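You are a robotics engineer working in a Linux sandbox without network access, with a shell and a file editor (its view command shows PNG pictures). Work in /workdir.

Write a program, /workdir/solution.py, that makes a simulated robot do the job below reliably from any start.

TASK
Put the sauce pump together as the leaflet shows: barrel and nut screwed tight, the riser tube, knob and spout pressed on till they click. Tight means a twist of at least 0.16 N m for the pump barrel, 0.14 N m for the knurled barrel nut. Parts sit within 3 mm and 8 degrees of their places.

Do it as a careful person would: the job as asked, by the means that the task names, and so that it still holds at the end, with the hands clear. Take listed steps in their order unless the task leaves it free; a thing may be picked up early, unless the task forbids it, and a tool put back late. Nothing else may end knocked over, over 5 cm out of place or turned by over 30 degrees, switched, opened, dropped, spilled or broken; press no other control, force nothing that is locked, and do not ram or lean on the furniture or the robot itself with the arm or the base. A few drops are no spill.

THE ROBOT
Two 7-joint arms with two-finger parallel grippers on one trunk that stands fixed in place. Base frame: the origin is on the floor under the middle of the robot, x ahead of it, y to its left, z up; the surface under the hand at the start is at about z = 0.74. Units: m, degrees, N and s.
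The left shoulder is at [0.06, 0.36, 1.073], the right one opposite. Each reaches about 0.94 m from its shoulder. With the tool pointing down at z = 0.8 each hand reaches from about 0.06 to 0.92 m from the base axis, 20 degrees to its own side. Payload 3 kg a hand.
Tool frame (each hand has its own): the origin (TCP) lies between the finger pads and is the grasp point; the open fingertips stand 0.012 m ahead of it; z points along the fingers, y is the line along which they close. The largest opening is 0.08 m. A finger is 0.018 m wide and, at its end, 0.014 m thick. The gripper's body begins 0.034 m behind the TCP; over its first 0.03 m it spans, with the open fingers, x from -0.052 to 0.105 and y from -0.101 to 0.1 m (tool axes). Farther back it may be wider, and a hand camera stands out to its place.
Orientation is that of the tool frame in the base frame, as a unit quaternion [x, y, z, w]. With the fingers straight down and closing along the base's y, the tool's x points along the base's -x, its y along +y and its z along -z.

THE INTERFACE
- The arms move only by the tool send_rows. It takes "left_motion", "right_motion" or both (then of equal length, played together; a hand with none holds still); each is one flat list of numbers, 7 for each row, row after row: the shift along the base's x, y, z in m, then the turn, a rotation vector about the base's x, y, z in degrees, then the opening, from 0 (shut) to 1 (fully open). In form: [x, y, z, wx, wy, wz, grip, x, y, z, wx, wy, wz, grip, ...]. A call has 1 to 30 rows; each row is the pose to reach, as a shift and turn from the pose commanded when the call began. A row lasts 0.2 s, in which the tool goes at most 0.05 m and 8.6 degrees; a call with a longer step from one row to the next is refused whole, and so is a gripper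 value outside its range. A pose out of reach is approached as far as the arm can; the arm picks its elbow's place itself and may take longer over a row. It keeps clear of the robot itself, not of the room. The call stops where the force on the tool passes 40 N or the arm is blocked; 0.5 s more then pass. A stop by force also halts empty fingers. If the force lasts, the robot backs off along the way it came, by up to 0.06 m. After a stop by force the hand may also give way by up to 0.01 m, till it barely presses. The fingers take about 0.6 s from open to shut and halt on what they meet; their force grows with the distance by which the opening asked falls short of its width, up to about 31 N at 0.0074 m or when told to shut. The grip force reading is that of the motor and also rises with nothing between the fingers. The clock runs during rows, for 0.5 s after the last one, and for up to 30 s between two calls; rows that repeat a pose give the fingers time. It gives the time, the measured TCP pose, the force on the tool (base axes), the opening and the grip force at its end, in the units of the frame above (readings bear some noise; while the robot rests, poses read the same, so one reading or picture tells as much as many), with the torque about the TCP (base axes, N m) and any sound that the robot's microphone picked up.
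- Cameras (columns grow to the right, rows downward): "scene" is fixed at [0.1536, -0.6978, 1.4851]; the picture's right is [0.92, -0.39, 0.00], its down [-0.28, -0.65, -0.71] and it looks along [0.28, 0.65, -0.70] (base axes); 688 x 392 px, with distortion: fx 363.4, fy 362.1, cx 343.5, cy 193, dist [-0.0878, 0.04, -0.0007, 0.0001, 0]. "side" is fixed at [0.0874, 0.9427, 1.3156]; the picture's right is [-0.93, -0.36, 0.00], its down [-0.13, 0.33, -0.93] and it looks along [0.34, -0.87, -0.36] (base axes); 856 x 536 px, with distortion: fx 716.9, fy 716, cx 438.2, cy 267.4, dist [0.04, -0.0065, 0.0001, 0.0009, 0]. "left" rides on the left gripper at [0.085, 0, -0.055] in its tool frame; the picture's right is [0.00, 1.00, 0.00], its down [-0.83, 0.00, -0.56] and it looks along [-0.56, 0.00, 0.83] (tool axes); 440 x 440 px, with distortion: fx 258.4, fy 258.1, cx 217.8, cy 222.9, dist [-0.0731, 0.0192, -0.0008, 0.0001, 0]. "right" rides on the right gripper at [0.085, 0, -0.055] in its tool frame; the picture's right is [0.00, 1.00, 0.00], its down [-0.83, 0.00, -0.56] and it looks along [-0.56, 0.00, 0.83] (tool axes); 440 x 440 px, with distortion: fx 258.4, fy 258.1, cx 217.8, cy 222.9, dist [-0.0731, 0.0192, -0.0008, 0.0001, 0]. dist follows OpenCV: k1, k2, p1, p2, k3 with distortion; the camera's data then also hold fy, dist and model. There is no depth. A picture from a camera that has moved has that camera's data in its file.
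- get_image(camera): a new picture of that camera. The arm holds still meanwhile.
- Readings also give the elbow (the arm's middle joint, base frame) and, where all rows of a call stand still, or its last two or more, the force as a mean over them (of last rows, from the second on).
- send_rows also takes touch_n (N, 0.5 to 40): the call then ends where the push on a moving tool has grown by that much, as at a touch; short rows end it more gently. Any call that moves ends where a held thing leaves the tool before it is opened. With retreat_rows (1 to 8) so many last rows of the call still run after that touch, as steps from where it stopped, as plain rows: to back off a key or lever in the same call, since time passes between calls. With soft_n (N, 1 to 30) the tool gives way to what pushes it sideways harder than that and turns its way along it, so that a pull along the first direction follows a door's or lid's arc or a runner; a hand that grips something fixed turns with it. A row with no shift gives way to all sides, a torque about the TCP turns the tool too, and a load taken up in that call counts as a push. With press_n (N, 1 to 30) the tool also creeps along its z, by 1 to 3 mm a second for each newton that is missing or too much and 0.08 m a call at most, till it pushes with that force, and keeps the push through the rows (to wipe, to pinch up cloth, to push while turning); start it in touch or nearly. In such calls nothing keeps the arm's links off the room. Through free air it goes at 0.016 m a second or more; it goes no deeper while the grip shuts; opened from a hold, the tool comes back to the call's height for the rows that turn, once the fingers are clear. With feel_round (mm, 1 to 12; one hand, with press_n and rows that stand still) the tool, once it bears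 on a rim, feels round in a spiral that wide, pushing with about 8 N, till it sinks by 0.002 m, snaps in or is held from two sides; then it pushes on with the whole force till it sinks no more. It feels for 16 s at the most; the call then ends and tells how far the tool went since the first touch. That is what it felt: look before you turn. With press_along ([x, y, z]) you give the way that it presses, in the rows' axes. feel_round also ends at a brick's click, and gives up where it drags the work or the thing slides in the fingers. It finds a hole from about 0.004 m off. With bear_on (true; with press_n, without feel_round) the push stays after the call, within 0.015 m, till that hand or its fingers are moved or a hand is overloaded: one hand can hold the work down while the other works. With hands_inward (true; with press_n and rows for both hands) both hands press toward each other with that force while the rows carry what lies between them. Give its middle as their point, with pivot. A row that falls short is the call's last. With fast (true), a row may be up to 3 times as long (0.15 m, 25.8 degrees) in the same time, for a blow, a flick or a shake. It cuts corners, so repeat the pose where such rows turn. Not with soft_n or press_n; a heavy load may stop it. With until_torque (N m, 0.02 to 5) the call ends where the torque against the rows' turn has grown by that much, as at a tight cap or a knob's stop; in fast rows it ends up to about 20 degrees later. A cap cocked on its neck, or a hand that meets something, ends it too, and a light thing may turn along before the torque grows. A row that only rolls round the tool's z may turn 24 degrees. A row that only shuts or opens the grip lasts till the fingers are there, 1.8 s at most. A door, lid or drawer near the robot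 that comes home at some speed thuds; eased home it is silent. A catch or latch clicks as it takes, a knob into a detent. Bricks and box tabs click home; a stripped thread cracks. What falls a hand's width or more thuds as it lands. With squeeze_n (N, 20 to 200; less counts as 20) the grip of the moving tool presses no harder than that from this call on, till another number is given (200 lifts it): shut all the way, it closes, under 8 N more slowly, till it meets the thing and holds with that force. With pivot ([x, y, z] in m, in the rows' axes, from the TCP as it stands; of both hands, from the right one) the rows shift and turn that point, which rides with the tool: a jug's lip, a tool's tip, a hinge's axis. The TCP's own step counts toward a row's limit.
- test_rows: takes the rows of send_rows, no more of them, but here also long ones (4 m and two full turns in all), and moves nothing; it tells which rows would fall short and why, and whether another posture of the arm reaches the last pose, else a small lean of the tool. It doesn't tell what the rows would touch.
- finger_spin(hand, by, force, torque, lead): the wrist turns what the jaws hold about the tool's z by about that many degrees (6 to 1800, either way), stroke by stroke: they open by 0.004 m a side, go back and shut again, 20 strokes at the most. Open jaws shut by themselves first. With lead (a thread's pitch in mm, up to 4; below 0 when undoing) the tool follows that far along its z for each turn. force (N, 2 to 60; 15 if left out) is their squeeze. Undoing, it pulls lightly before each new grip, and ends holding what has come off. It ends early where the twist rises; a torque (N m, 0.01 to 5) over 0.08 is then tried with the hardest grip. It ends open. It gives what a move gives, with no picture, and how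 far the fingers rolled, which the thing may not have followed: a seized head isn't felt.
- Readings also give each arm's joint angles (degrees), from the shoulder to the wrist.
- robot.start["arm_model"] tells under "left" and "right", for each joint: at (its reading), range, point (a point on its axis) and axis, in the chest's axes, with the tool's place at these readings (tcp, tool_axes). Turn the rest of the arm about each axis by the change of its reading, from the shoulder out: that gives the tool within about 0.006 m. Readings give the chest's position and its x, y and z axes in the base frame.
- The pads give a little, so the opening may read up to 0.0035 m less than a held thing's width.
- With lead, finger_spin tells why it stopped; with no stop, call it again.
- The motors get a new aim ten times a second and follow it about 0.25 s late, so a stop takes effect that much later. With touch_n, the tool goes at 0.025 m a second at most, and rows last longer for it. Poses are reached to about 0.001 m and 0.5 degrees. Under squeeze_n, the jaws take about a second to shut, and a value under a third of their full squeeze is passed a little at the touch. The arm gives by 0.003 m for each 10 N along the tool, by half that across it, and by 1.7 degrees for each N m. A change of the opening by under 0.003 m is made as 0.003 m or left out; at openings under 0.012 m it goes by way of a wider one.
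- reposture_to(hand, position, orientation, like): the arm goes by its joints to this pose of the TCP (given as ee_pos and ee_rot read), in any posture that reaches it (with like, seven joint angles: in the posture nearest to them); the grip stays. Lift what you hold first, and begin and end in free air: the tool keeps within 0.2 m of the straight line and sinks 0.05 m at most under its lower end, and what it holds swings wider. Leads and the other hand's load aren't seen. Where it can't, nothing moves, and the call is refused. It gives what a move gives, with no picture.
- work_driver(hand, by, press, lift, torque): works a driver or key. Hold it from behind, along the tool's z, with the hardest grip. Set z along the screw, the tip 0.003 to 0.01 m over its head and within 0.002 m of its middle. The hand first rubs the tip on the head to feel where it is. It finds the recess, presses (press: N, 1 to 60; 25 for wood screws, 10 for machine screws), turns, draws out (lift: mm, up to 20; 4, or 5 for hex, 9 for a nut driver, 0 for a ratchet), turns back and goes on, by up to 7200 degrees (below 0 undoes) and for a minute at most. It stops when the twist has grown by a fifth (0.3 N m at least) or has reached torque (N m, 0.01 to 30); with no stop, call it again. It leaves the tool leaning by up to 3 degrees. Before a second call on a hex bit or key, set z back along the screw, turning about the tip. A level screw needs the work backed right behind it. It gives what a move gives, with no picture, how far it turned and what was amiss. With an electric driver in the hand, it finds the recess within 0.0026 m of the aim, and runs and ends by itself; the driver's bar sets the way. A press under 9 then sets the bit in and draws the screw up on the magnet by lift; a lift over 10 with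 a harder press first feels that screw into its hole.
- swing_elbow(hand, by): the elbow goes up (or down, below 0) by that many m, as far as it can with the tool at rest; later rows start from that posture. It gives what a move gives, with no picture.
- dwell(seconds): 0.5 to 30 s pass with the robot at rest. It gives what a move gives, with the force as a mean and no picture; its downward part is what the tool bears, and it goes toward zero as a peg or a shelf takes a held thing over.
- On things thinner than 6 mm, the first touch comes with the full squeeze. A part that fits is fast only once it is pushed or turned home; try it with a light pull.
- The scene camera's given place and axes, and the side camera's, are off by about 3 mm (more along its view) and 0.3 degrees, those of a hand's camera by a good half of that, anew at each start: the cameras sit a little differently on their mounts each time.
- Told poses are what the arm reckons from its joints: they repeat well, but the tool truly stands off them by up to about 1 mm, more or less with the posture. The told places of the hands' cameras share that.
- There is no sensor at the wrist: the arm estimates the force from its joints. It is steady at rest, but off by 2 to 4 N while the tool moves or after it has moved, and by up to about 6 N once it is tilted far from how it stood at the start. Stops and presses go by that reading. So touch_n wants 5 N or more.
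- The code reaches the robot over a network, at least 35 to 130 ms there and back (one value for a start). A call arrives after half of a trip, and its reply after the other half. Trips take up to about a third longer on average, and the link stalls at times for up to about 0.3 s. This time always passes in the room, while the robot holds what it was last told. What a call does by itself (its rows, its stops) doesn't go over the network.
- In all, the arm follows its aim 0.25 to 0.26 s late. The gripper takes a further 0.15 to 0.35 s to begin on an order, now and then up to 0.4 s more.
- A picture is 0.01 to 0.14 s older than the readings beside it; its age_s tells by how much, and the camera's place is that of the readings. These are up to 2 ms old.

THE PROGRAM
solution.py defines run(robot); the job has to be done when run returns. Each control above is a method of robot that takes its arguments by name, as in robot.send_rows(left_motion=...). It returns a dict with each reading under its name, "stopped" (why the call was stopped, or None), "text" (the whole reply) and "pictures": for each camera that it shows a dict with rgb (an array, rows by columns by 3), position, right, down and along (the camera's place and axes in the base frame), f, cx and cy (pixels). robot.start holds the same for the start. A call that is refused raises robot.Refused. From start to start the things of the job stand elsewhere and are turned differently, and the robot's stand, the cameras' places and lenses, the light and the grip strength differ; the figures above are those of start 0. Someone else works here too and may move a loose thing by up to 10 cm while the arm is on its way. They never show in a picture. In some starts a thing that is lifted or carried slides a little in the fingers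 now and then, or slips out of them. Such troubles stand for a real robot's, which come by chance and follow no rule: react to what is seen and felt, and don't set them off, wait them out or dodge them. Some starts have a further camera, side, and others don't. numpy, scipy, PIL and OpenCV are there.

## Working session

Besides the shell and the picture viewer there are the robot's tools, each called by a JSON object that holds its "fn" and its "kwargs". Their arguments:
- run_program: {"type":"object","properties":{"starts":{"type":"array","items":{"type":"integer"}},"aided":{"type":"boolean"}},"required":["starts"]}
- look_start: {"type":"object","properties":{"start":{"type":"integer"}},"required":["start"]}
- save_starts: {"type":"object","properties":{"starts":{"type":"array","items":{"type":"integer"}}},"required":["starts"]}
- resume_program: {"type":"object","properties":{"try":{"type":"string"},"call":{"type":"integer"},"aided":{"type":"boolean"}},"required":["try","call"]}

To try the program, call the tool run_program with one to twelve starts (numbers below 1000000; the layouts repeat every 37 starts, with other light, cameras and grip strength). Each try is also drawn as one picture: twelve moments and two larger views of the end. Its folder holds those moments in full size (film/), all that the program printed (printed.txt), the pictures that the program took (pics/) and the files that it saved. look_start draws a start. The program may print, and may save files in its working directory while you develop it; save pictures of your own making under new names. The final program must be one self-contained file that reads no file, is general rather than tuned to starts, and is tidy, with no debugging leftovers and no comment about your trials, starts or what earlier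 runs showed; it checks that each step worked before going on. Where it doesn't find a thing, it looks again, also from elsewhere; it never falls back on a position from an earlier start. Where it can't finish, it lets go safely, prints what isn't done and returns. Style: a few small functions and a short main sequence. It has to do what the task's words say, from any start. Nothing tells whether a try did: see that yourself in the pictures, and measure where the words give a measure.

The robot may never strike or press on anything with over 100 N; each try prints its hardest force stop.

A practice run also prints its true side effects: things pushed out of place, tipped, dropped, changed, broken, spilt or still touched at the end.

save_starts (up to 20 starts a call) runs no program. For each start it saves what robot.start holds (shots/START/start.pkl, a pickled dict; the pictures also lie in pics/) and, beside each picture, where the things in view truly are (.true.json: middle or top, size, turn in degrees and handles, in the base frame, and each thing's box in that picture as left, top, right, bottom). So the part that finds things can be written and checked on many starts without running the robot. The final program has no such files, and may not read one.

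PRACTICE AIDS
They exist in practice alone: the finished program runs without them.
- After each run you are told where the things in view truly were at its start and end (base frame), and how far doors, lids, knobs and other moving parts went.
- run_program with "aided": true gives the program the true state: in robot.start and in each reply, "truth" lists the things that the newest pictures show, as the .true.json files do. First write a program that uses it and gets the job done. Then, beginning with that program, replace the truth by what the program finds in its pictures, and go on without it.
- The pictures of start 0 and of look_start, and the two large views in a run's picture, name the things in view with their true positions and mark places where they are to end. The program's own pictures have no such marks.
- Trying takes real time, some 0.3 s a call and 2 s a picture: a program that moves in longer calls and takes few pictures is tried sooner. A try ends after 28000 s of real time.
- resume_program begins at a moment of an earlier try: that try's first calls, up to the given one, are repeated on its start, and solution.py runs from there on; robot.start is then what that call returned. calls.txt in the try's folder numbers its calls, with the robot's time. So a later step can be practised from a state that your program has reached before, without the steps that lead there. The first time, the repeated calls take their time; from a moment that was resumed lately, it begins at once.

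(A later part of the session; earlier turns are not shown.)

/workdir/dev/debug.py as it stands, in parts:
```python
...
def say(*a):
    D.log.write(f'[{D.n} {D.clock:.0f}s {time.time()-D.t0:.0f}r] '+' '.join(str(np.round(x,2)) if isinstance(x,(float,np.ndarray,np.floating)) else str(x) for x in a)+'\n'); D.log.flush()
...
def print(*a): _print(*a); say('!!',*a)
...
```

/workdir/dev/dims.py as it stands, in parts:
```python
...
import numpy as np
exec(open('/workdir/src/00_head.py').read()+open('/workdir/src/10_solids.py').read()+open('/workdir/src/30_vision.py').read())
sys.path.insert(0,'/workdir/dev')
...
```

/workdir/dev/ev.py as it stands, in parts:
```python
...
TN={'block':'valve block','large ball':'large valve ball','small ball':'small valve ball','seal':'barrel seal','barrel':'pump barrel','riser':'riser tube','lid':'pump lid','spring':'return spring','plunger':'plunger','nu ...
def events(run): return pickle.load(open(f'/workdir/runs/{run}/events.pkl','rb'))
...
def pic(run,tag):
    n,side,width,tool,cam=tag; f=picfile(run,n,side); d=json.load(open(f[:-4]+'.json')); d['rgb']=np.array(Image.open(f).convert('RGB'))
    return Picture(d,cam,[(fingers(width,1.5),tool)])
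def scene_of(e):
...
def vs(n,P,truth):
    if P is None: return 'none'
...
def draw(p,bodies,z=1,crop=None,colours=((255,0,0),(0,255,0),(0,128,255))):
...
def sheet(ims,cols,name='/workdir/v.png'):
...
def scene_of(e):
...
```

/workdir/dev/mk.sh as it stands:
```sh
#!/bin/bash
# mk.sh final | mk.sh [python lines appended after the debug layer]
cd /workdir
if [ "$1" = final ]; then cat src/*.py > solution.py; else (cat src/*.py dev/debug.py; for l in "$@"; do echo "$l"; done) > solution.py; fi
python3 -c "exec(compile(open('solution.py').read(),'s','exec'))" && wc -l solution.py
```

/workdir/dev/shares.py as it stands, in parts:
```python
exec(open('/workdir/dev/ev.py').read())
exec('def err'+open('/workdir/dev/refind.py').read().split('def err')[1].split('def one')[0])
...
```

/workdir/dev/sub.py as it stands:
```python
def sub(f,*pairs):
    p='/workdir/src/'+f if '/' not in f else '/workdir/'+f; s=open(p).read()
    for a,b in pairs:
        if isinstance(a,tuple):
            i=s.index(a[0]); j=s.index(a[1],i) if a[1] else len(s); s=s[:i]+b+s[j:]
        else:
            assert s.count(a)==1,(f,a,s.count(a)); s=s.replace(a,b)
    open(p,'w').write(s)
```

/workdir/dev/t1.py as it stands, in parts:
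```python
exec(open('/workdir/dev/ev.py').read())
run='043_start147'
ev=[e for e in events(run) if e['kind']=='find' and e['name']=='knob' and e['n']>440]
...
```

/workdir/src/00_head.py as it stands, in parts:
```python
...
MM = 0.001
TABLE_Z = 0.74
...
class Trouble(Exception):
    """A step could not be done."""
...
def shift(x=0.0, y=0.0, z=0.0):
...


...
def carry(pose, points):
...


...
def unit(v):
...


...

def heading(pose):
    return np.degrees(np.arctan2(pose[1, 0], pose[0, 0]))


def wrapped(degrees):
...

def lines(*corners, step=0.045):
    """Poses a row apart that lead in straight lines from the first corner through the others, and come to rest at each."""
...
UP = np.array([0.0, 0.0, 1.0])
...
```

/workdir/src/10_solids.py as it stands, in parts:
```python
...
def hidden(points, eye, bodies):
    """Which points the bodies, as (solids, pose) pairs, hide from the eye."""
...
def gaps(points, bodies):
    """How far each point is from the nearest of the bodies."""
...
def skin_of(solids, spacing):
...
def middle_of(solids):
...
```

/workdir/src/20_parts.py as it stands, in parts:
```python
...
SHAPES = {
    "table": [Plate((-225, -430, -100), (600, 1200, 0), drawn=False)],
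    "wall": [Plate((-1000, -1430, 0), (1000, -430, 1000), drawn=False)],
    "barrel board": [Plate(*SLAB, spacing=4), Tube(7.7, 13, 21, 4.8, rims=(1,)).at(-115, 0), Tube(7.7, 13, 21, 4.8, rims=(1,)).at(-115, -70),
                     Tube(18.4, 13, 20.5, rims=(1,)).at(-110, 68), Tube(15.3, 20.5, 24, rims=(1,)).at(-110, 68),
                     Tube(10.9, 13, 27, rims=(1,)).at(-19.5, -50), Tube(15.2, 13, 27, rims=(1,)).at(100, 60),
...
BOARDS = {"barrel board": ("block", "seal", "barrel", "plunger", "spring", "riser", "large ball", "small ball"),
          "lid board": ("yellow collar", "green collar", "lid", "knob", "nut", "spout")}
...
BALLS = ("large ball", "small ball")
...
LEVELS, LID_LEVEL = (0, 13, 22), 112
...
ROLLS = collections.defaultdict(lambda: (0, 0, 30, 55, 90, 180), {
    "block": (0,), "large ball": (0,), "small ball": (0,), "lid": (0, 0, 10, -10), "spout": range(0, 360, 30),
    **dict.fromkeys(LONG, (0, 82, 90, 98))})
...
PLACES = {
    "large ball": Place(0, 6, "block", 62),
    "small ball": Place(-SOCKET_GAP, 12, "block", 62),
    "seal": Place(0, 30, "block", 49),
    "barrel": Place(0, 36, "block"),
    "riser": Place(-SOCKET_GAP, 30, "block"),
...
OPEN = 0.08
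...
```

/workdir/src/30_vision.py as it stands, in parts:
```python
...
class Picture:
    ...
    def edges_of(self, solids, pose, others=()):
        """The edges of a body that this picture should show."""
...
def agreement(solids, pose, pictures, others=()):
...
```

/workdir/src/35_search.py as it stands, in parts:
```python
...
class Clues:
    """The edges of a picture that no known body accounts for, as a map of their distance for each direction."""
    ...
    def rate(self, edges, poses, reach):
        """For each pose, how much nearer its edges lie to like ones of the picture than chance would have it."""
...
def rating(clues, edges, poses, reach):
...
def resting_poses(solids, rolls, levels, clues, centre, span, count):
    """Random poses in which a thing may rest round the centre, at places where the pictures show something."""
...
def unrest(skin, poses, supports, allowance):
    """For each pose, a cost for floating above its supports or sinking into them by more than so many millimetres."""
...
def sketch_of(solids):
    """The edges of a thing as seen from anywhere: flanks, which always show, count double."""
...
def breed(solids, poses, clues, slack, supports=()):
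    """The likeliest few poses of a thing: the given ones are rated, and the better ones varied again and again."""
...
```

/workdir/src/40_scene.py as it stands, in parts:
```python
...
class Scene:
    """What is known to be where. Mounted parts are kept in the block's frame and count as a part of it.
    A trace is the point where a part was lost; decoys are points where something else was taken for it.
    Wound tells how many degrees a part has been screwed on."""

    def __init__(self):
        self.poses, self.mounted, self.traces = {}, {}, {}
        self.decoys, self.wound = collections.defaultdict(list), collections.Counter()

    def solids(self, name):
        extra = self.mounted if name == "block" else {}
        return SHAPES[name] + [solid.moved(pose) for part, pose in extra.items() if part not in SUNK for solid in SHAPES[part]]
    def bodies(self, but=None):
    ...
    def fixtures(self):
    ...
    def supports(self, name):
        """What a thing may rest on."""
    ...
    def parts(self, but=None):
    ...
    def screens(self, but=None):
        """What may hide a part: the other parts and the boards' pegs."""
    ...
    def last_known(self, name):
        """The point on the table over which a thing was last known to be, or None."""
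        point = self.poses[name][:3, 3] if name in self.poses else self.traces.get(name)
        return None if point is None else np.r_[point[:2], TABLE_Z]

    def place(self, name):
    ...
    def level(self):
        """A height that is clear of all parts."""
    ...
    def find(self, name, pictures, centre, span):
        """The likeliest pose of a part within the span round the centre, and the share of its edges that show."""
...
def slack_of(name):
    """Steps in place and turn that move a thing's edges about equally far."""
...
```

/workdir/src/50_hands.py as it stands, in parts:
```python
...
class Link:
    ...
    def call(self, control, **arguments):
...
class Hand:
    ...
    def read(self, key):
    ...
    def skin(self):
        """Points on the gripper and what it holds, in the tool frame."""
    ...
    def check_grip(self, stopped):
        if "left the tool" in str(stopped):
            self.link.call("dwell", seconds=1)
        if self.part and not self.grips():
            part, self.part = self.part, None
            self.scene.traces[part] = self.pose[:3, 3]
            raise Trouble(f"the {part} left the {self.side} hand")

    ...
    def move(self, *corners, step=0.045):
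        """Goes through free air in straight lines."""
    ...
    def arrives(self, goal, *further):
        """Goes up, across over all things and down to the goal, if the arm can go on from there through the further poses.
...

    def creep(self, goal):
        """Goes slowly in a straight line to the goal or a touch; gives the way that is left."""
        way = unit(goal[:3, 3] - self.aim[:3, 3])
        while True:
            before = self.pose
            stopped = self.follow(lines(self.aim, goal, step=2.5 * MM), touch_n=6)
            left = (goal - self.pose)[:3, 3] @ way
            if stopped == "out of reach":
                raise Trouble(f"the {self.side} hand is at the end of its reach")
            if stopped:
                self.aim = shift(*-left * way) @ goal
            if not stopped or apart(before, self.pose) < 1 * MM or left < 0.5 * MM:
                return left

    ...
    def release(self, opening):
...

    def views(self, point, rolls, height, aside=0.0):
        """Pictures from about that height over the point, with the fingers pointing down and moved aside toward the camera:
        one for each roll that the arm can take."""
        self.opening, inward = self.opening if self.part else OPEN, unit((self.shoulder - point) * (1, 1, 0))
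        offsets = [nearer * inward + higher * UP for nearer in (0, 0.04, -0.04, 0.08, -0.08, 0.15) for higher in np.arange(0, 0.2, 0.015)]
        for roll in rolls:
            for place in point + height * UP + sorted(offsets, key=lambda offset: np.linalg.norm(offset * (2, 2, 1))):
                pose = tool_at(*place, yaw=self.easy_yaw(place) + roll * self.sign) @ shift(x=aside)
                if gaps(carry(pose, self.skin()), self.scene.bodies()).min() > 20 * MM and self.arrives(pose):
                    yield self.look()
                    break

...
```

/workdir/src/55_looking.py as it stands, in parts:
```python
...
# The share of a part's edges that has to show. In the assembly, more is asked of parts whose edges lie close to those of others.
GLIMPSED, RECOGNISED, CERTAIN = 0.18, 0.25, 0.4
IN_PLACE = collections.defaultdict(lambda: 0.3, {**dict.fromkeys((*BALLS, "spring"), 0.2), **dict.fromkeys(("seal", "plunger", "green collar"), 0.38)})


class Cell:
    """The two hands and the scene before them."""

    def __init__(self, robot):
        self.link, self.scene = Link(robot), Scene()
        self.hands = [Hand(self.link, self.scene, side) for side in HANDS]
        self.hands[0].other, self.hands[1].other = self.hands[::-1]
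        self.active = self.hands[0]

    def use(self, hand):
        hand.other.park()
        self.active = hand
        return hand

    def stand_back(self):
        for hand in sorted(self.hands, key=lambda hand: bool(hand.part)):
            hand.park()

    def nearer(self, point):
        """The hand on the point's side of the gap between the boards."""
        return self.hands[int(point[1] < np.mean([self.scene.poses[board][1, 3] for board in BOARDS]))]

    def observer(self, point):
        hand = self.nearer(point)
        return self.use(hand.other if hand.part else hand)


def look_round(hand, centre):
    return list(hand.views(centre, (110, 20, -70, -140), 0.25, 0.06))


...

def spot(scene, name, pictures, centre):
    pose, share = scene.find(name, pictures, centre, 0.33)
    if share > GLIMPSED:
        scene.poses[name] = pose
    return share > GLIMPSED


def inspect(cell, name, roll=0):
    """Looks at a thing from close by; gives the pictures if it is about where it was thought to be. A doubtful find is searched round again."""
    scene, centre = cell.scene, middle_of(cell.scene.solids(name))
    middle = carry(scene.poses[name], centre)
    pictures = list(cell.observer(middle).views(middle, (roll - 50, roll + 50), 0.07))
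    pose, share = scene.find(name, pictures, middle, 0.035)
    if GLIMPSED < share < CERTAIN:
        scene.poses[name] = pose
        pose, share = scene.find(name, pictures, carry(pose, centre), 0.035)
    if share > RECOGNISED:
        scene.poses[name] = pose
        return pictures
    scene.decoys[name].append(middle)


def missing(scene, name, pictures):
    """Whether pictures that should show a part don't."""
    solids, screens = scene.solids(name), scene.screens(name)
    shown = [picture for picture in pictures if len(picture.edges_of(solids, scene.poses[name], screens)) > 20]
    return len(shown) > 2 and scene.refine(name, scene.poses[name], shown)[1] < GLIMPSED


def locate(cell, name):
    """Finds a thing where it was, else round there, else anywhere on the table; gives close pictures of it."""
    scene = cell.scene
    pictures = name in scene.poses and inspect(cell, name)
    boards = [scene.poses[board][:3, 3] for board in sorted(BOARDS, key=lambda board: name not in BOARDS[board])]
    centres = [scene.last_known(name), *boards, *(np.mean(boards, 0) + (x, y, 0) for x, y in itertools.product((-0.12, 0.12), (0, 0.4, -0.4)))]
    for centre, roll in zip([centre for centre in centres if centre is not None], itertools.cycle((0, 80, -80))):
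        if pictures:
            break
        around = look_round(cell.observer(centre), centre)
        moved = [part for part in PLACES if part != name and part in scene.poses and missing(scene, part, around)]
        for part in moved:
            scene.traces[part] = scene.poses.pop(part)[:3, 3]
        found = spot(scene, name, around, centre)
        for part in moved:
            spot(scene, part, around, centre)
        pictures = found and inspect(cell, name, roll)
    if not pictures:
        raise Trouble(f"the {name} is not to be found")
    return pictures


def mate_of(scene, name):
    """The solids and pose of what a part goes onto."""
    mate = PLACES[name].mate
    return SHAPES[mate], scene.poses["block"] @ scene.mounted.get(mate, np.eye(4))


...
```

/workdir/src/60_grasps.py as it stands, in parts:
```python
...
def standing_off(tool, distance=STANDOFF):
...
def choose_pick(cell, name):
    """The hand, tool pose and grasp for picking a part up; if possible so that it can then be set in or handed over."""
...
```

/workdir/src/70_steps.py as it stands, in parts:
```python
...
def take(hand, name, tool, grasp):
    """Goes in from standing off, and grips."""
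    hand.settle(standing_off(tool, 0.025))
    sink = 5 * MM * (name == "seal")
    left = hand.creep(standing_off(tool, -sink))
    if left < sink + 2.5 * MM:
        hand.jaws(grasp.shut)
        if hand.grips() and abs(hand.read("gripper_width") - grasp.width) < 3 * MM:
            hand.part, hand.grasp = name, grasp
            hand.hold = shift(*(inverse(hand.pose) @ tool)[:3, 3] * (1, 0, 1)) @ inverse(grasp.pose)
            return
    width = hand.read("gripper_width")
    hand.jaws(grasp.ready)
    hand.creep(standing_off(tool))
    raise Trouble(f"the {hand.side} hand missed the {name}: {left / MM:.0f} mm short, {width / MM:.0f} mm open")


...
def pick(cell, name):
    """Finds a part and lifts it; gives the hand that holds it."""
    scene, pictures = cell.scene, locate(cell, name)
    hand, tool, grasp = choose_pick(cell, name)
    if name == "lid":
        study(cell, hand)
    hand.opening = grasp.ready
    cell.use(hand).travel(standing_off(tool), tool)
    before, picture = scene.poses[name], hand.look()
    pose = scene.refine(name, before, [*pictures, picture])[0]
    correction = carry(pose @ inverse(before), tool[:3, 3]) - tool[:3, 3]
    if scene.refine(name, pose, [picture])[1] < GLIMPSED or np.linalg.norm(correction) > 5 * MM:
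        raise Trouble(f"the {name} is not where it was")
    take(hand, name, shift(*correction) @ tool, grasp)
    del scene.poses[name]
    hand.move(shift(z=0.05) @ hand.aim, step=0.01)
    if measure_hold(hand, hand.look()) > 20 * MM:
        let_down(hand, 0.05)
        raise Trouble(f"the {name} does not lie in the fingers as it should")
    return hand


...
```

View /workdir/v.png

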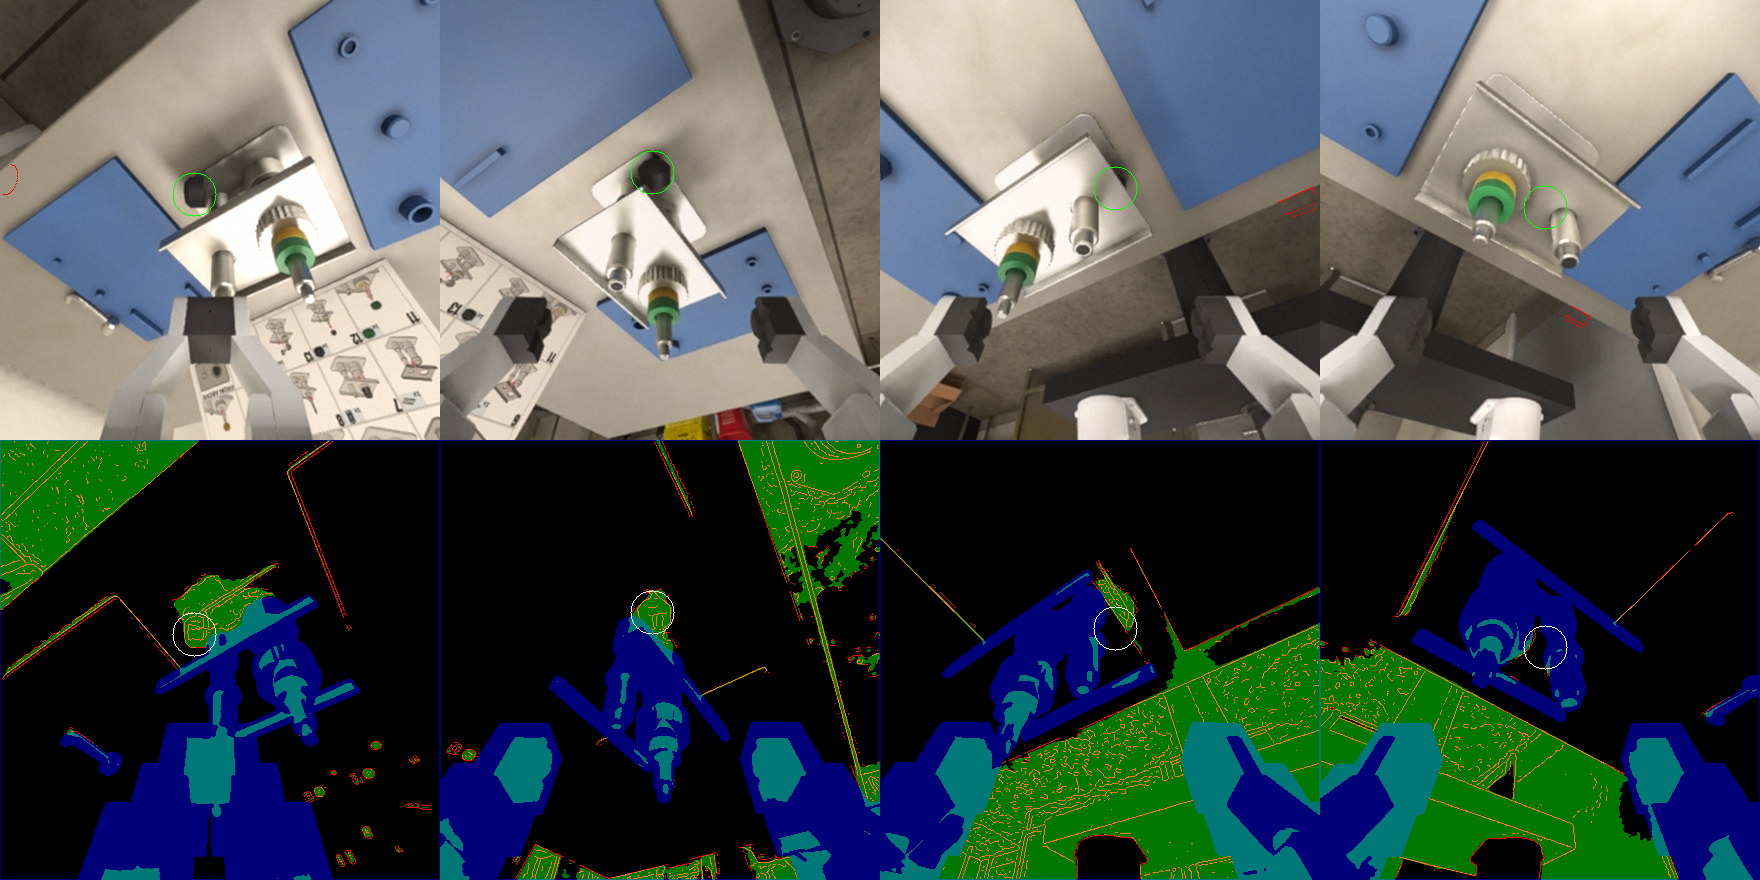

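```bash
cd /workdir && cat > dev/t3.py <<'E'
exec(open('/workdir/dev/ev.py').read())
run='043_start147'
e=[e for e in events(run) if e['kind']=='find' and e['name']=='knob' and e['n']==452][0]
s=scene_of(e); pics=[pic(run,t) for t in e['pics']]
t=[t for t in e['truth'] if t['name']==TN['knob']][0]
name='knob'; solids=SHAPES[name]
P,sh=s.find(name,pics,np.array(t['centre'])*(1,1,0)+UP*TABLE_Z,0.035); print(sh,vs(name,P,e['truth']))
clues=[Clues(p,s.parts('knob'),s.fixtures(),'black') for p in pics]
for Q in (P,e['result'][0]):
  for reach in (4,3,1.5):
    print(reach,[c.rate(sketch_of(solids),Q[None],reach).round(2) for c in clues], unrest(skin_of(solids,3*MM),Q[None],s.supports(name),4))
  print([round(agreement(solids,Q,[p],s.screens(name)),2) for p in pics],[len(p.edges_of(solids,Q,s.screens(name))) for p in pics])
seeds=resting_poses(solids,ROLLS[name],LEVELS+(LID_LEVEL,),clues,e['centre'],0.33,90000)
m=seeds[:,:3]@np.r_[middle_of(solids),1]
print(len(seeds),(np.linalg.norm(m-t['centre'],axis=1)<0.01).sum())
for Q in breed(solids,seeds,clues,slack_of(name),s.supports(name)): print(vs(name,Q,e['truth']),rating(clues,sketch_of(solids),Q[None],1.5))
sheet([draw(p,[(solids,P)],3,crop=(t['centre'],50)) for p in pics],4)
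E
python3 dev/t3.py
```

```text
0.38147000530463915 err [-0.9  1.  -4. ] tilt 87.6/90
4 [array([0.33]), array([0.32]), array([0.07]), array([0.03])] [0.]
3 [array([0.34]), array([0.34]), array([0.05]), array([0.03])] [0.]
1.5 [array([0.33]), array([0.35]), array([0.03]), array([0.04])] [0.]
[np.float64(0.4), np.float64(0.37), np.float64(0.16), 0.0] [109, 129, 25, 0]
4 [array([0.06]), array([0.08]), array([0.43]), array([0.23])] [0.]
3 [array([0.06]), array([0.08]), array([0.45]), array([0.23])] [0.]
1.5 [array([0.07]), array([0.08]), array([0.43]), array([0.25])] [0.]
[np.float64(0.0), 0.0, np.float64(0.56), np.float64(0.33)] [31, 0, 107, 108]
90000 126
err [ 0.6  3.8 -2.6] tilt 18.0/90 [0.20348622]
err [-153.4   22.2   -5.6] tilt 75.5/90 [0.20476701]
err [-142.9 -182.7   -4.6] tilt 47.9/90 [0.20508765]
err [-140.7 -182.3   -3.5] tilt 45.3/90 [0.19625921]
err [-141.6 -187.    -4.4] tilt 49.3/90 [0.19505789]
err [-140.4 -181.6   -3.2] tilt 43.7/90 [0.19222781]
```

View /workdir/v.png

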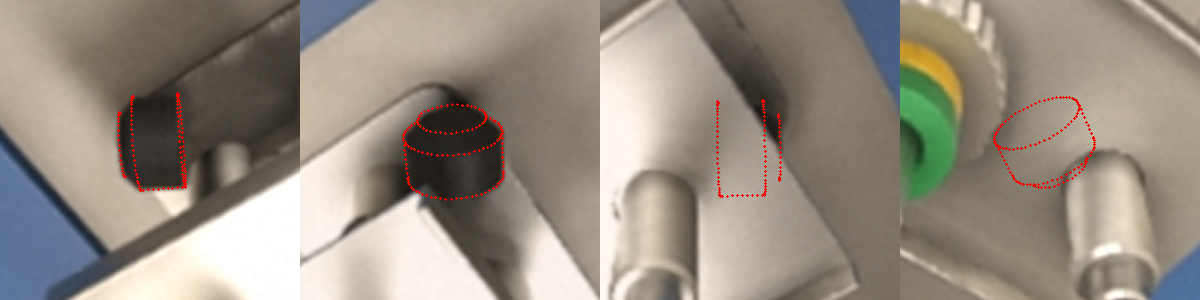

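```bash
cd /workdir && for d in runs/043_start* runs/042_start*; do echo "--- $d"; awk '/== seal/{f=1} /== barrel/{f=0} f' $d/log.txt | grep -E "creep|jaws|reply" | head -4 | cut -c1-200; done
```

```text
--- runs/043_start138
[77 176s 397r]   creep left 1.75 z 776.4 calls 2 F [-1.9, 0.0, 0.6]
[78 177s 398r]   jaws 7.0 -> 3.2 Mz 0.06 0.18
[85 188s 415r]   creep left 0.83 z 788.9 calls 1 F [-1.7, -1.4, -0.5]
[86 189s 416r]   jaws 0.0 -> 0.0 Mz 0.26 0.27
--- runs/043_start139
[76 174s 403r]   creep left 1.09 z 776.1 calls 2 F [-0.9, -0.4, 3.3]
[77 175s 406r]   jaws 7.0 -> 3.0 Mz -0.03 -0.03
[85 187s 423r]   creep left 13.49 z 801.3 calls 2 F [-1.1, 0.5, 1.2]
[86 193s 431r]    reply: ['the left tool went since the first touch: [-0.001, 0.001, -0.0168]', 'stopped in row 3 (left hand): it sank and bears again, or is held from two sides; the commanded pose is
--- runs/043_start140
[75 164s 400r]    reply: ['stopped in row 14 (left hand): the force on the tool passed its limit at 40 N (the readings are from after the stop); the commanded pose is now the measured one']
[76 166s 402r]   creep left 0.84 z 776.1 calls 2 F [0.2, 1.4, 3.4]
[77 167s 404r]   jaws 7.0 -> 3.0 Mz 0.14 0.18
[87 179s 420r]   creep left 13.09 z 801.2 calls 2 F [1.2, 0.5, 1.4]
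--- runs/043_start141
[77 173s 401r]    reply: ['stopped in row 13 (left hand): the force on the tool passed its limit at 40 N (the readings are from after the stop); the commanded pose is now the measured one']
[78 174s 403r]   creep left 1.77 z 776.5 calls 2 F [0.4, 2.2, 0.4]
[79 175s 404r]   jaws 7.0 -> 3.0 Mz -0.16 -0.14
[88 188s 419r]   creep left -0.6 z 787.6 calls 1 F [0.2, 1.5, 1.0]
--- runs/043_start142
[75 174s 425r]    reply: ['stopped in row 13 (left hand): the force on the tool passed its limit at 40 N (the readings are from after the stop); the commanded pose is now the measured one']
[76 175s 426r]   creep left 1.78 z 776.2 calls 2 F [-0.4, -0.7, -1.3]
[77 176s 428r]   jaws 7.0 -> 3.2 Mz 0.13 0.13
[85 188s 443r]   creep left 13.06 z 800.9 calls 2 F [-0.8, 0.3, 0.4]
--- runs/043_start143
[76 166s 391r]   creep left 1.37 z 776.4 calls 1 F [0.2, 0.7, 3.3]
[77 167s 393r]   jaws 7.0 -> 3.0 Mz 0.11 0.14
[84 179s 408r]   creep left 0.92 z 789.2 calls 1 F [0.5, 1.5, 0.5]
[85 180s 408r]   jaws 0.0 -> 0.0 Mz 0.38 0.37
--- runs/043_start144
[79 173s 411r]   creep left 1.41 z 776.0 calls 2 F [0.3, 1.6, 6.0]
[80 174s 413r]   jaws 7.0 -> 3.0 Mz 0.03 -0.03
[87 187s 431r]   creep left 0.3 z 787.7 calls 1 F [0.3, 0.5, 1.8]
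[88 188s 432r]   jaws 0.0 -> 0.0 Mz -0.15 -0.18
--- runs/043_start145
[76 173s 421r]   creep left 1.33 z 776.5 calls 1 F [-1.2, -0.9, 3.0]
[77 175s 424r]   jaws 7.0 -> 3.4 Mz 0.16 0.14
[85 188s 439r]   creep left 12.48 z 800.9 calls 2 F [-0.3, -3.0, -0.3]
[86 192s 443r]    reply: ['the left tool went since the first touch: [-0.0003, 0.0005, -0.0157]', 'stopped in row 3 (left hand): it sank and bears again, or is held from two sides; the commanded pose 
--- runs/043_start146
[74 168s 404r]   creep left 0.58 z 776.0 calls 1 F [0.7, 1.4, 1.7]
[75 170s 406r]   jaws 7.0 -> 3.2 Mz 0.25 0.25
[82 181s 419r]   creep left 0.6 z 788.4 calls 1 F [1.4, -0.1, 0.1]
[83 182s 420r]   jaws 0.0 -> 0.0 Mz 0.19 0.16
--- runs/043_start147
[76 174s 431r]   creep left 1.58 z 776.4 calls 2 F [-3.2, -0.6, 5.4]
[77 175s 433r]   jaws 7.0 -> 3.3 Mz 0.02 0.02
[85 188s 448r]   creep left 0.42 z 788.3 calls 2 F [-2.1, -1.7, -0.1]
[86 189s 449r]   jaws 0.0 -> 0.0 Mz 0.06 0.06
--- runs/042_start115
[74 172s 353r]   creep left 1.51 z 776.3 calls 1 F [-2.3, 0.7, 1.8]
[75 174s 355r]   jaws 7.0 -> 3.5 Mz 0.11 0.1
[83 187s 370r]   creep left -0.36 z 787.3 calls 2 F [-0.4, -0.1, 0.9]
[84 188s 371r]   jaws 0.0 -> 0.0 Mz 0.18 0.18
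--- runs/042_start116
[76 171s 361r]   creep left 1.52 z 776.9 calls 1 F [-2.1, -1.1, 2.6]
[77 172s 363r]   jaws 7.0 -> 3.1 Mz 0.15 0.14
[84 183s 380r]   creep left 12.49 z 801.2 calls 2 F [0.6, -0.8, -1.1]
[85 187s 386r]    reply: ['the left tool went since the first touch: [-0.0005, 0.0008, -0.016]', 'stopped in row 3 (left hand): it sank and bears again, or is held from two sides; the commanded pose i
--- runs/042_start119
[78 181s 391r]   creep left 1.22 z 776.3 calls 1 F [-3.6, 1.1, 3.7]
[79 182s 393r]   jaws 7.0 -> 3.7 Mz 0.17 0.19
[88 196s 408r]   creep left -0.12 z 788.4 calls 1 F [-3.1, 1.2, 0.0]
[89 197s 412r]   jaws 0.0 -> 0.0 Mz 0.22 0.21
--- runs/042_start128
[79 173s 361r]   creep left 1.45 z 776.3 calls 2 F [-1.3, 0.2, 5.2]
[80 174s 363r]    reply: ['stopped in row 1 (left hand): the force on the tool passed its limit at 40 N (the readings are from after the stop); the commanded pose is now the measured one']
[80 174s 363r]   jaws 7.0 -> 2.0 Mz 0.05 0.01
[88 187s 376r]   creep left 0.13 z 788.7 calls 2 F [-1.0, 0.0, 2.7]
--- runs/042_start132
[74 177s 378r]   creep left 1.21 z 776.4 calls 1 F [-0.2, 0.4, 3.4]
[75 178s 380r]   jaws 7.0 -> 3.2 Mz -0.07 -0.01
[83 191s 396r]   creep left 13.84 z 802.1 calls 2 F [-0.7, 1.3, 1.5]
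[84 195s 401r]    reply: ['the left tool went since the first touch: [-0.0006, 0.0012, -0.0172]', 'stopped in row 3 (left hand): it sank and bears again, or is held from two sides; the commanded pose 
--- runs/042_start133
[76 175s 392r]   creep left 1.75 z 776.4 calls 2 F [0.2, 1.8, -0.1]
[77 176s 394r]   jaws 7.0 -> 3.7 Mz -0.08 0.0
[85 189s 409r]   creep left -0.37 z 787.5 calls 2 F [-0.1, 0.4, -1.0]
[86 190s 410r]   jaws 0.0 -> 0.0 Mz 0.05 0.09
--- runs/042_start134
[77 172s 380r]   creep left 0.61 z 776.3 calls 1 F [1.4, 0.2, 4.8]
[78 173s 381r]   jaws 7.0 -> 3.1 Mz -0.05 -0.07
[86 185s 396r]   creep left 13.21 z 801.7 calls 2 F [-0.5, 0.5, 0.8]
[87 191s 404r]    reply: ['the left tool went since the first touch: [0.0, 0.0014, -0.017]', 'stopped in row 3 (left hand): it sank and bears again, or is held from two sides; the commanded pose is no
--- runs/042_start135
[77 173s 387r]   creep left 1.35 z 776.2 calls 2 F [-1.5, -1.0, 3.1]
[78 175s 390r]   jaws 7.0 -> 3.5 Mz -0.06 0.03
[86 187s 404r]   creep left 13.78 z 801.5 calls 2 F [-0.5, -0.2, 0.9]
[87 190s 407r]    reply: ['the left tool went since the first touch: [-0.0015, 0.0003, -0.0163]', 'stopped in row 3 (left hand): it sank and bears again, or is held from two sides; the commanded pose 
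--- runs/042_start136
[82 190s 402r]   creep left 1.74 z 776.1 calls 2 F [1.4, 2.9, 1.7]
[83 191s 404r]   jaws 7.0 -> 3.4 Mz -0.16 -0.15
[91 204s 422r]   creep left 13.29 z 801.5 calls 2 F [1.1, 2.8, 1.4]
[92 208s 428r]    reply: ['the left tool went since the first touch: [0.0001, 0.0012, -0.0164]', 'stopped in row 3 (left hand): it sank and bears again, or is held from two sides; the commanded pose i
--- runs/042_start137
[74 167s 377r]   creep left 0.93 z 776.2 calls 1 F [-0.7, 1.2, 1.8]
[75 169s 380r]   jaws 7.0 -> 3.4 Mz 0.08 0.05
[83 180s 395r]   creep left 14.25 z 802.2 calls 2 F [0.0, 0.3, 1.2]
[84 186s 402r]    reply: ['the left tool went since the first touch: [-0.0007, 0.0015, -0.0171]', 'stopped in row 3 (left hand): it sank and bears again, or is held from two sides; the commanded pose 
```

```bash
cd /workdir && cat > dev/t2.py <<'E'
exec(open('/workdir/dev/sub.py').read())
sub('50_hands.py',
 ('def creep(self, goal):','def creep(self, goal, step=2.5 * MM):'),
 ('lines(self.aim, goal, step=2.5 * MM), touch_n=6','lines(self.aim, goal, step=step), touch_n=6'),
 ('def views(self, point, rolls, height, aside=0.0):','def views(self, point, rolls, height, aside=0.0, screens=()):'),
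 ('one for each roll that the arm can take."""','one for each roll that the arm can take without the screens hiding the point."""'),
 ('''                if gaps(carry(pose, self.skin()), self.scene.bodies()).min() > 20 * MM and self.arrives(pose):
''','''                in_view = not hidden(point[None], carry(pose, self.lens), screens)[0]
                if in_view and gaps(carry(pose, self.skin()), self.scene.bodies()).min() > 20 * MM and self.arrives(pose):
'''))
sub('70_steps.py',
 ('''    sink = 5 * MM * (name == "seal")
    left = hand.creep(standing_off(tool, -sink))
    if left < sink + 2.5 * MM:
        hand.jaws''','''    left = hand.creep(tool)
    if left < 2.5 * MM:
        if name == "seal":
            hand.creep(standing_off(tool, -5 * MM), step=0.8 * MM)
        hand.jaws'''),
 ('''        raise Trouble(f"the {name} is not where it was")
''','''        scene.doubts[name] += 1
        raise Trouble(f"the {name} is not where it was")
'''),
 ('''    del scene.poses[name]
    hand.move(shift(z=0.05)''','''    del scene.poses[name], scene.doubts[name]
    hand.move(shift(z=0.05)'''))
sub('40_scene.py',
 ('''    Wound tells how many degrees a part has been screwed on."""''','''    Doubts count how often a hand came for a part in vain; wound tells how many degrees it has been screwed on."""'''),
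 ('''        self.decoys, self.wound = collections.defaultdict(list), collections.Counter()''','''        self.decoys, self.doubts, self.wound = collections.defaultdict(list), collections.Counter(), collections.Counter()'''))
E
python3 - <<'E'
print(open('/workdir/dev/shares.py').read())
E
```

```text
exec(open('/workdir/dev/ev.py').read())
exec('def err'+open('/workdir/dev/refind.py').read().split('def err')[1].split('def one')[0])
T=collections.defaultdict(list); F=collections.defaultdict(list)
for f in sorted(glob.glob('/workdir/runs/0[2-9]*/events.pkl')):
    run=f.split('/')[-2]
    if int(run[:3])<27: continue
    try: ev=events(run)
    except Exception: continue
    for e in ev:
        if e['kind']=='find' and e['truth'] and e['result'][0] is not None:
            d=err(e['name'],e['result'][0],e['truth']); k=(e['name'],e['span']<0.1)
            if d<900: (T if d<7 else F)[k].append((round(float(e['result'][1]),2),run[:3]+run[9:],e['n']))
for close in (True,False):
  print('close',close)
  for n in ['block',*PLACES]:
    t=sorted(T[n,close]); f=sorted(F[n,close],reverse=True)
    print(' ',n,len(t),'true',[x[0] for x in t[:6]],'med',t[len(t)//2][0] if t else None,'| false',len(f),[x[0] for x in f[:8]])
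```

```bash
cd /workdir && cat > dev/t2.py <<'E'
exec(open('/workdir/dev/sub.py').read())
sub('00_head.py',
 ('''def heading(pose):''','''def under(pose):
    """The point on the table under a pose."""
    return np.r_[pose[:2, 3], TABLE_Z]


def heading(pose):'''))
sub('50_hands.py',
 ('def creep(self, goal):','def creep(self, goal, step=2.5 * MM):'),
 ('self.scene.traces[part] = self.pose[:3, 3]','self.scene.traces[part] = under(self.pose)'),
 ('lines(self.aim, goal, step=2.5 * MM), touch_n=6','lines(self.aim, goal, step=step), touch_n=6'),
 ('def views(self, point, rolls, height, aside=0.0):','def views(self, point, rolls, height, aside=0.0, screens=()):'),
 ('one for each roll that the arm can take."""','one for each roll that the arm can take without the screens hiding the point."""'),
 ('''                if gaps(carry(pose, self.skin()), self.scene.bodies()).min() > 20 * MM and self.arrives(pose):
''','''                in_view = not hidden(point[None], carry(pose, self.lens), screens)[0]
                if in_view and gaps(carry(pose, self.skin()), self.scene.bodies()).min() > 20 * MM and self.arrives(pose):
'''))
sub('70_steps.py',
 ('''    sink = 5 * MM * (name == "seal")
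    left = hand.creep(standing_off(tool, -sink))
    if left < sink + 2.5 * MM:
        hand.jaws''','''    left = hand.creep(tool)
    if left < 2.5 * MM:
        if name == "seal":
            hand.creep(standing_off(tool, -5 * MM), step=0.8 * MM)
        hand.jaws'''),
 ('''    hand, tool, grasp = choose_pick(cell, name)
''','''    scene.doubts[name] += 1
    hand, tool, grasp = choose_pick(cell, name)
'''),
 ('''    del scene.poses[name]
    hand.move(shift(z=0.05)''','''    del scene.poses[name], scene.doubts[name]
    hand.move(shift(z=0.05)'''))
sub('40_scene.py',
 ('''    Wound tells how many degrees a part has been screwed on."""''','''    Doubts count how often a hand went for a part in vain; wound tells how many degrees it has been screwed on."""'''),
 ('''        self.decoys, self.wound = collections.defaultdict(list), collections.Counter()''','''        self.decoys, self.doubts, self.wound = collections.defaultdict(list), collections.Counter(), collections.Counter()'''),
 ('''        point = self.poses[name][:3, 3] if name in self.poses else self.traces.get(name)
        return None if point is None else np.r_[point[:2], TABLE_Z]
''','''        return under(self.poses[name]) if name in self.poses else self.traces.get(name)
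'''))
sub('55_looking.py',
 ('''def look_round(hand, centre):
    return list(hand.views(centre, (110, 20, -70, -140), 0.25, 0.06))''','''def look_round(hand, centre, roll=0):
    return list(hand.views(centre, np.add((110, 20, -70, -140), roll), 0.25, 0.06))'''),
 ('''def spot(scene, name, pictures, centre):
    pose, share = scene.find(name, pictures, centre, 0.33)''','''def spot(scene, name, pictures, centre, span=WIDE):
    pose, share = scene.find(name, pictures, centre, span)'''),
 ('''GLIMPSED, RECOGNISED, CERTAIN = 0.18, 0.25, 0.4
''','''GLIMPSED, RECOGNISED, CERTAIN = 0.18, 0.25, 0.4
'''),
 ('''

class Cell:''','''CLOSE, NEAR, WIDE = 0.035, 0.13, 0.33


class Cell:'''),
 (('def inspect(','def missing('),'''def inspect(cell, name, roll=0):
    """Looks at a thing from close by; gives the pictures if it is about where it was thought to be. A doubtful find
    is searched round again, and has to be certain once a hand has twice gone for the thing in vain."""
    scene, centre = cell.scene, middle_of(cell.scene.solids(name))
    middle = carry(scene.poses[name], centre)
    views = cell.observer(middle).views(middle, wrapped(np.add((-50, 50, 0, 100, -100, 140, -140), roll)), 0.07, screens=scene.parts(name))
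    pictures = list(itertools.islice(views, 2))
    pose, share = scene.find(name, pictures, middle, CLOSE)
    if GLIMPSED < share < CERTAIN:
        scene.poses[name] = pose
        pose, share = scene.find(name, pictures, carry(pose, centre), CLOSE)
    if share > (CERTAIN if scene.doubts[name] > 1 else RECOGNISED):
        scene.poses[name] = pose
        return pictures
    scene.decoys[name].append(middle)


'''),
 (('def locate(','def mate_of('),'''def search(cell, name, centre, span, roll):
    """Looks round the centre for a thing, and for others that are no longer where they were; gives close pictures if it is there."""
    scene, around = cell.scene, look_round(cell.observer(centre), centre, roll / 4)
    moved = [part for part in PLACES if part != name and part in scene.poses and missing(scene, part, around)]
    for part in moved:
        scene.traces[part] = under(scene.poses.pop(part))
    found = spot(scene, name, around, centre, span)
    for part in moved:
        spot(scene, part, around, centre)
    return found and inspect(cell, name, roll)


def locate(cell, name):
    """Finds a thing where it was, else round there, else anywhere on the table; gives close pictures of it."""
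    scene = cell.scene
    pictures = name in scene.poses and inspect(cell, name)
    boards = [under(scene.poses[board]) for board in sorted(BOARDS, key=lambda board: name not in BOARDS[board])]
    elsewhere = [np.mean(boards, 0) + (x, y, 0) for x, y in itertools.product((-0.12, 0.12), (0, 0.4, -0.4))]
    areas = [(scene.last_known(name), WIDE), (scene.traces.get(name), NEAR), *((centre, WIDE) for centre in boards + elsewhere)]
    for (centre, span), roll in zip([area for area in areas if area[0] is not None], itertools.cycle((0, 80, -80))):
        pictures = pictures or search(cell, name, centre, span, roll)
    if not pictures:
        scene.decoys[name], scene.doubts[name] = [], 0
        raise Trouble(f"the {name} is not to be found")
    return pictures


'''))
E
python3 dev/t2.py && dev/mk.sh && sed -n 1,12p src/55_looking.py && ls runs | awk -F_ '{print $1}' | uniq -c | tail -12
```

```text
1915 solution.py


# ---------------------------------------------------------------- finding things

# The share of a part's edges that has to show. In the assembly, more is asked of parts whose edges lie close to those of others.
GLIMPSED, RECOGNISED, CERTAIN = 0.18, 0.25, 0.4
IN_PLACE = collections.defaultdict(lambda: 0.3, {**dict.fromkeys((*BALLS, "spring"), 0.2), **dict.fromkeys(("seal", "plunger", "green collar"), 0.38)})
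CLOSE, NEAR, WIDE = 0.035, 0.13, 0.33


class Cell:
    """The two hands and the scene before them."""
      1 032
      1 033
      1 034
     12 035
      1 036
      1 037
      1 038
      1 039
      2 040
     12 041
     10 042
     10 043
```

```bash
cd /workdir && time python3 dev/refind.py "e['span']>0.1 and e['n']>30" $(ls runs | grep -E '^04[123]_'); time python3 dev/refind.py "e['n']<30" $(ls runs | grep -E '^043_' | head -6)
```

```text
043_start138 22 spout 0.33 old 3.3/0.43 new 7.0/0.42 6.2s
043_start139 22 spout 0.33 old 11.0/0.36 new 3.4/0.35 5.8s
043_start142 22 spout 0.33 old 3.3/0.42 new 5.0/0.39 5.9s
90 median err 1.4 time 4.7Traceback (most recent call last):
  File "/workdir/dev/refind.py", line 14, in <module>
    cond=eval('lambda e:'+sys.argv[1]); jobs=[(r,i) for r in sys.argv[2:] for i,e in enumerate(events(r)) if e['kind']=='find' and cond(e)]
                                                                                               ~~~~~~^^^
  File "<string>", line 7, in events
FileNotFoundError: [Errno 2] No such file or directory: '/workdir/runs/041_start115/events.pkl'

real	0m0.516s
user	0m0.414s
sys	0m0.059s

real	3m38.858s
user	7m9.446s
sys	0m1.727s
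```

```bash
cd /workdir && time python3 dev/refind.py "e['span']>0.1 and e['n']>30 and e['name']!='knob'" $(ls runs/*/events.pkl | cut -d/ -f2 | grep -E '^04[123]_')
```

```text
10 median err 0.8 time 6.2
real	0m36.088s
user	1m3.543s
sys	0m0.362s
```

```bash
cd /workdir && grep -h "left the .* hand" runs/0[234]*/log.txt | grep '!!' | sed 's/.*again: //' | sort | uniq -c | sort -rn; ls runs | wc -l; grep -l "left the .* hand" runs/0[234]*/log.txt | wc -l;  ls runs/0[234]*/log.txt | wc -l; cat > dev/drop.py <<'E'

# ======== stress test: lets parts fall on their way
DROPS=[]; DROP_P=0.3; DROP_RANGE=(0.03,0.16)
_set_in=set_in
def set_in(cell,hand):
    name=hand.part; rng=np.random.default_rng(int(abs(cell.scene.poses['block'][0,3])*1e6)+len(DROPS))
    if name not in DROPS:
        DROPS.append(name)
        if rng.random()<DROP_P and name not in BALLS:
            cell.use(hand); place=cell.scene.place(name)[:3,3]; way=(hand.aim[:3,3]-place)*(1,1,0)
            d=min(rng.uniform(*DROP_RANGE),np.linalg.norm(way)); p=place+unit(way)*d
            low=(hand.skin()@hand.aim[2,:3]).min(); goal=hand.aim.copy(); goal[:3,3]=p[0],p[1],max(cell.scene.level()-low,hand.aim[2,3])
            if hand.arrives(goal):
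                say('!! DROP',name,'at',round(d*1000),'mm, height',round((goal[2,3]+low-TABLE_Z)*1000))
                hand.release(0 if name=='seal' else 0.05 if name=='lid' else min(OPEN,hand.grasp.width+0.014)); hand.link.call('dwell',seconds=1)
                cell.scene.traces[name]=under(hand.pose); raise Trouble(f'the {name} was let fall')
    return _set_in(cell,hand)
E
dev/mk.sh "$(cat dev/drop.py)"
```

```text
      4 the riser left the left hand.
      3 the knob left the right hand.
      2 the spout left the right hand.
      2 the barrel left the left hand.
      1 the spring left the left hand.
      1 the spout left the left hand.
      1 the small ball left the left hand.
      1 the plunger left the left hand.
      1 the nut left the right hand.
116
11
70
1932 solution.py
```

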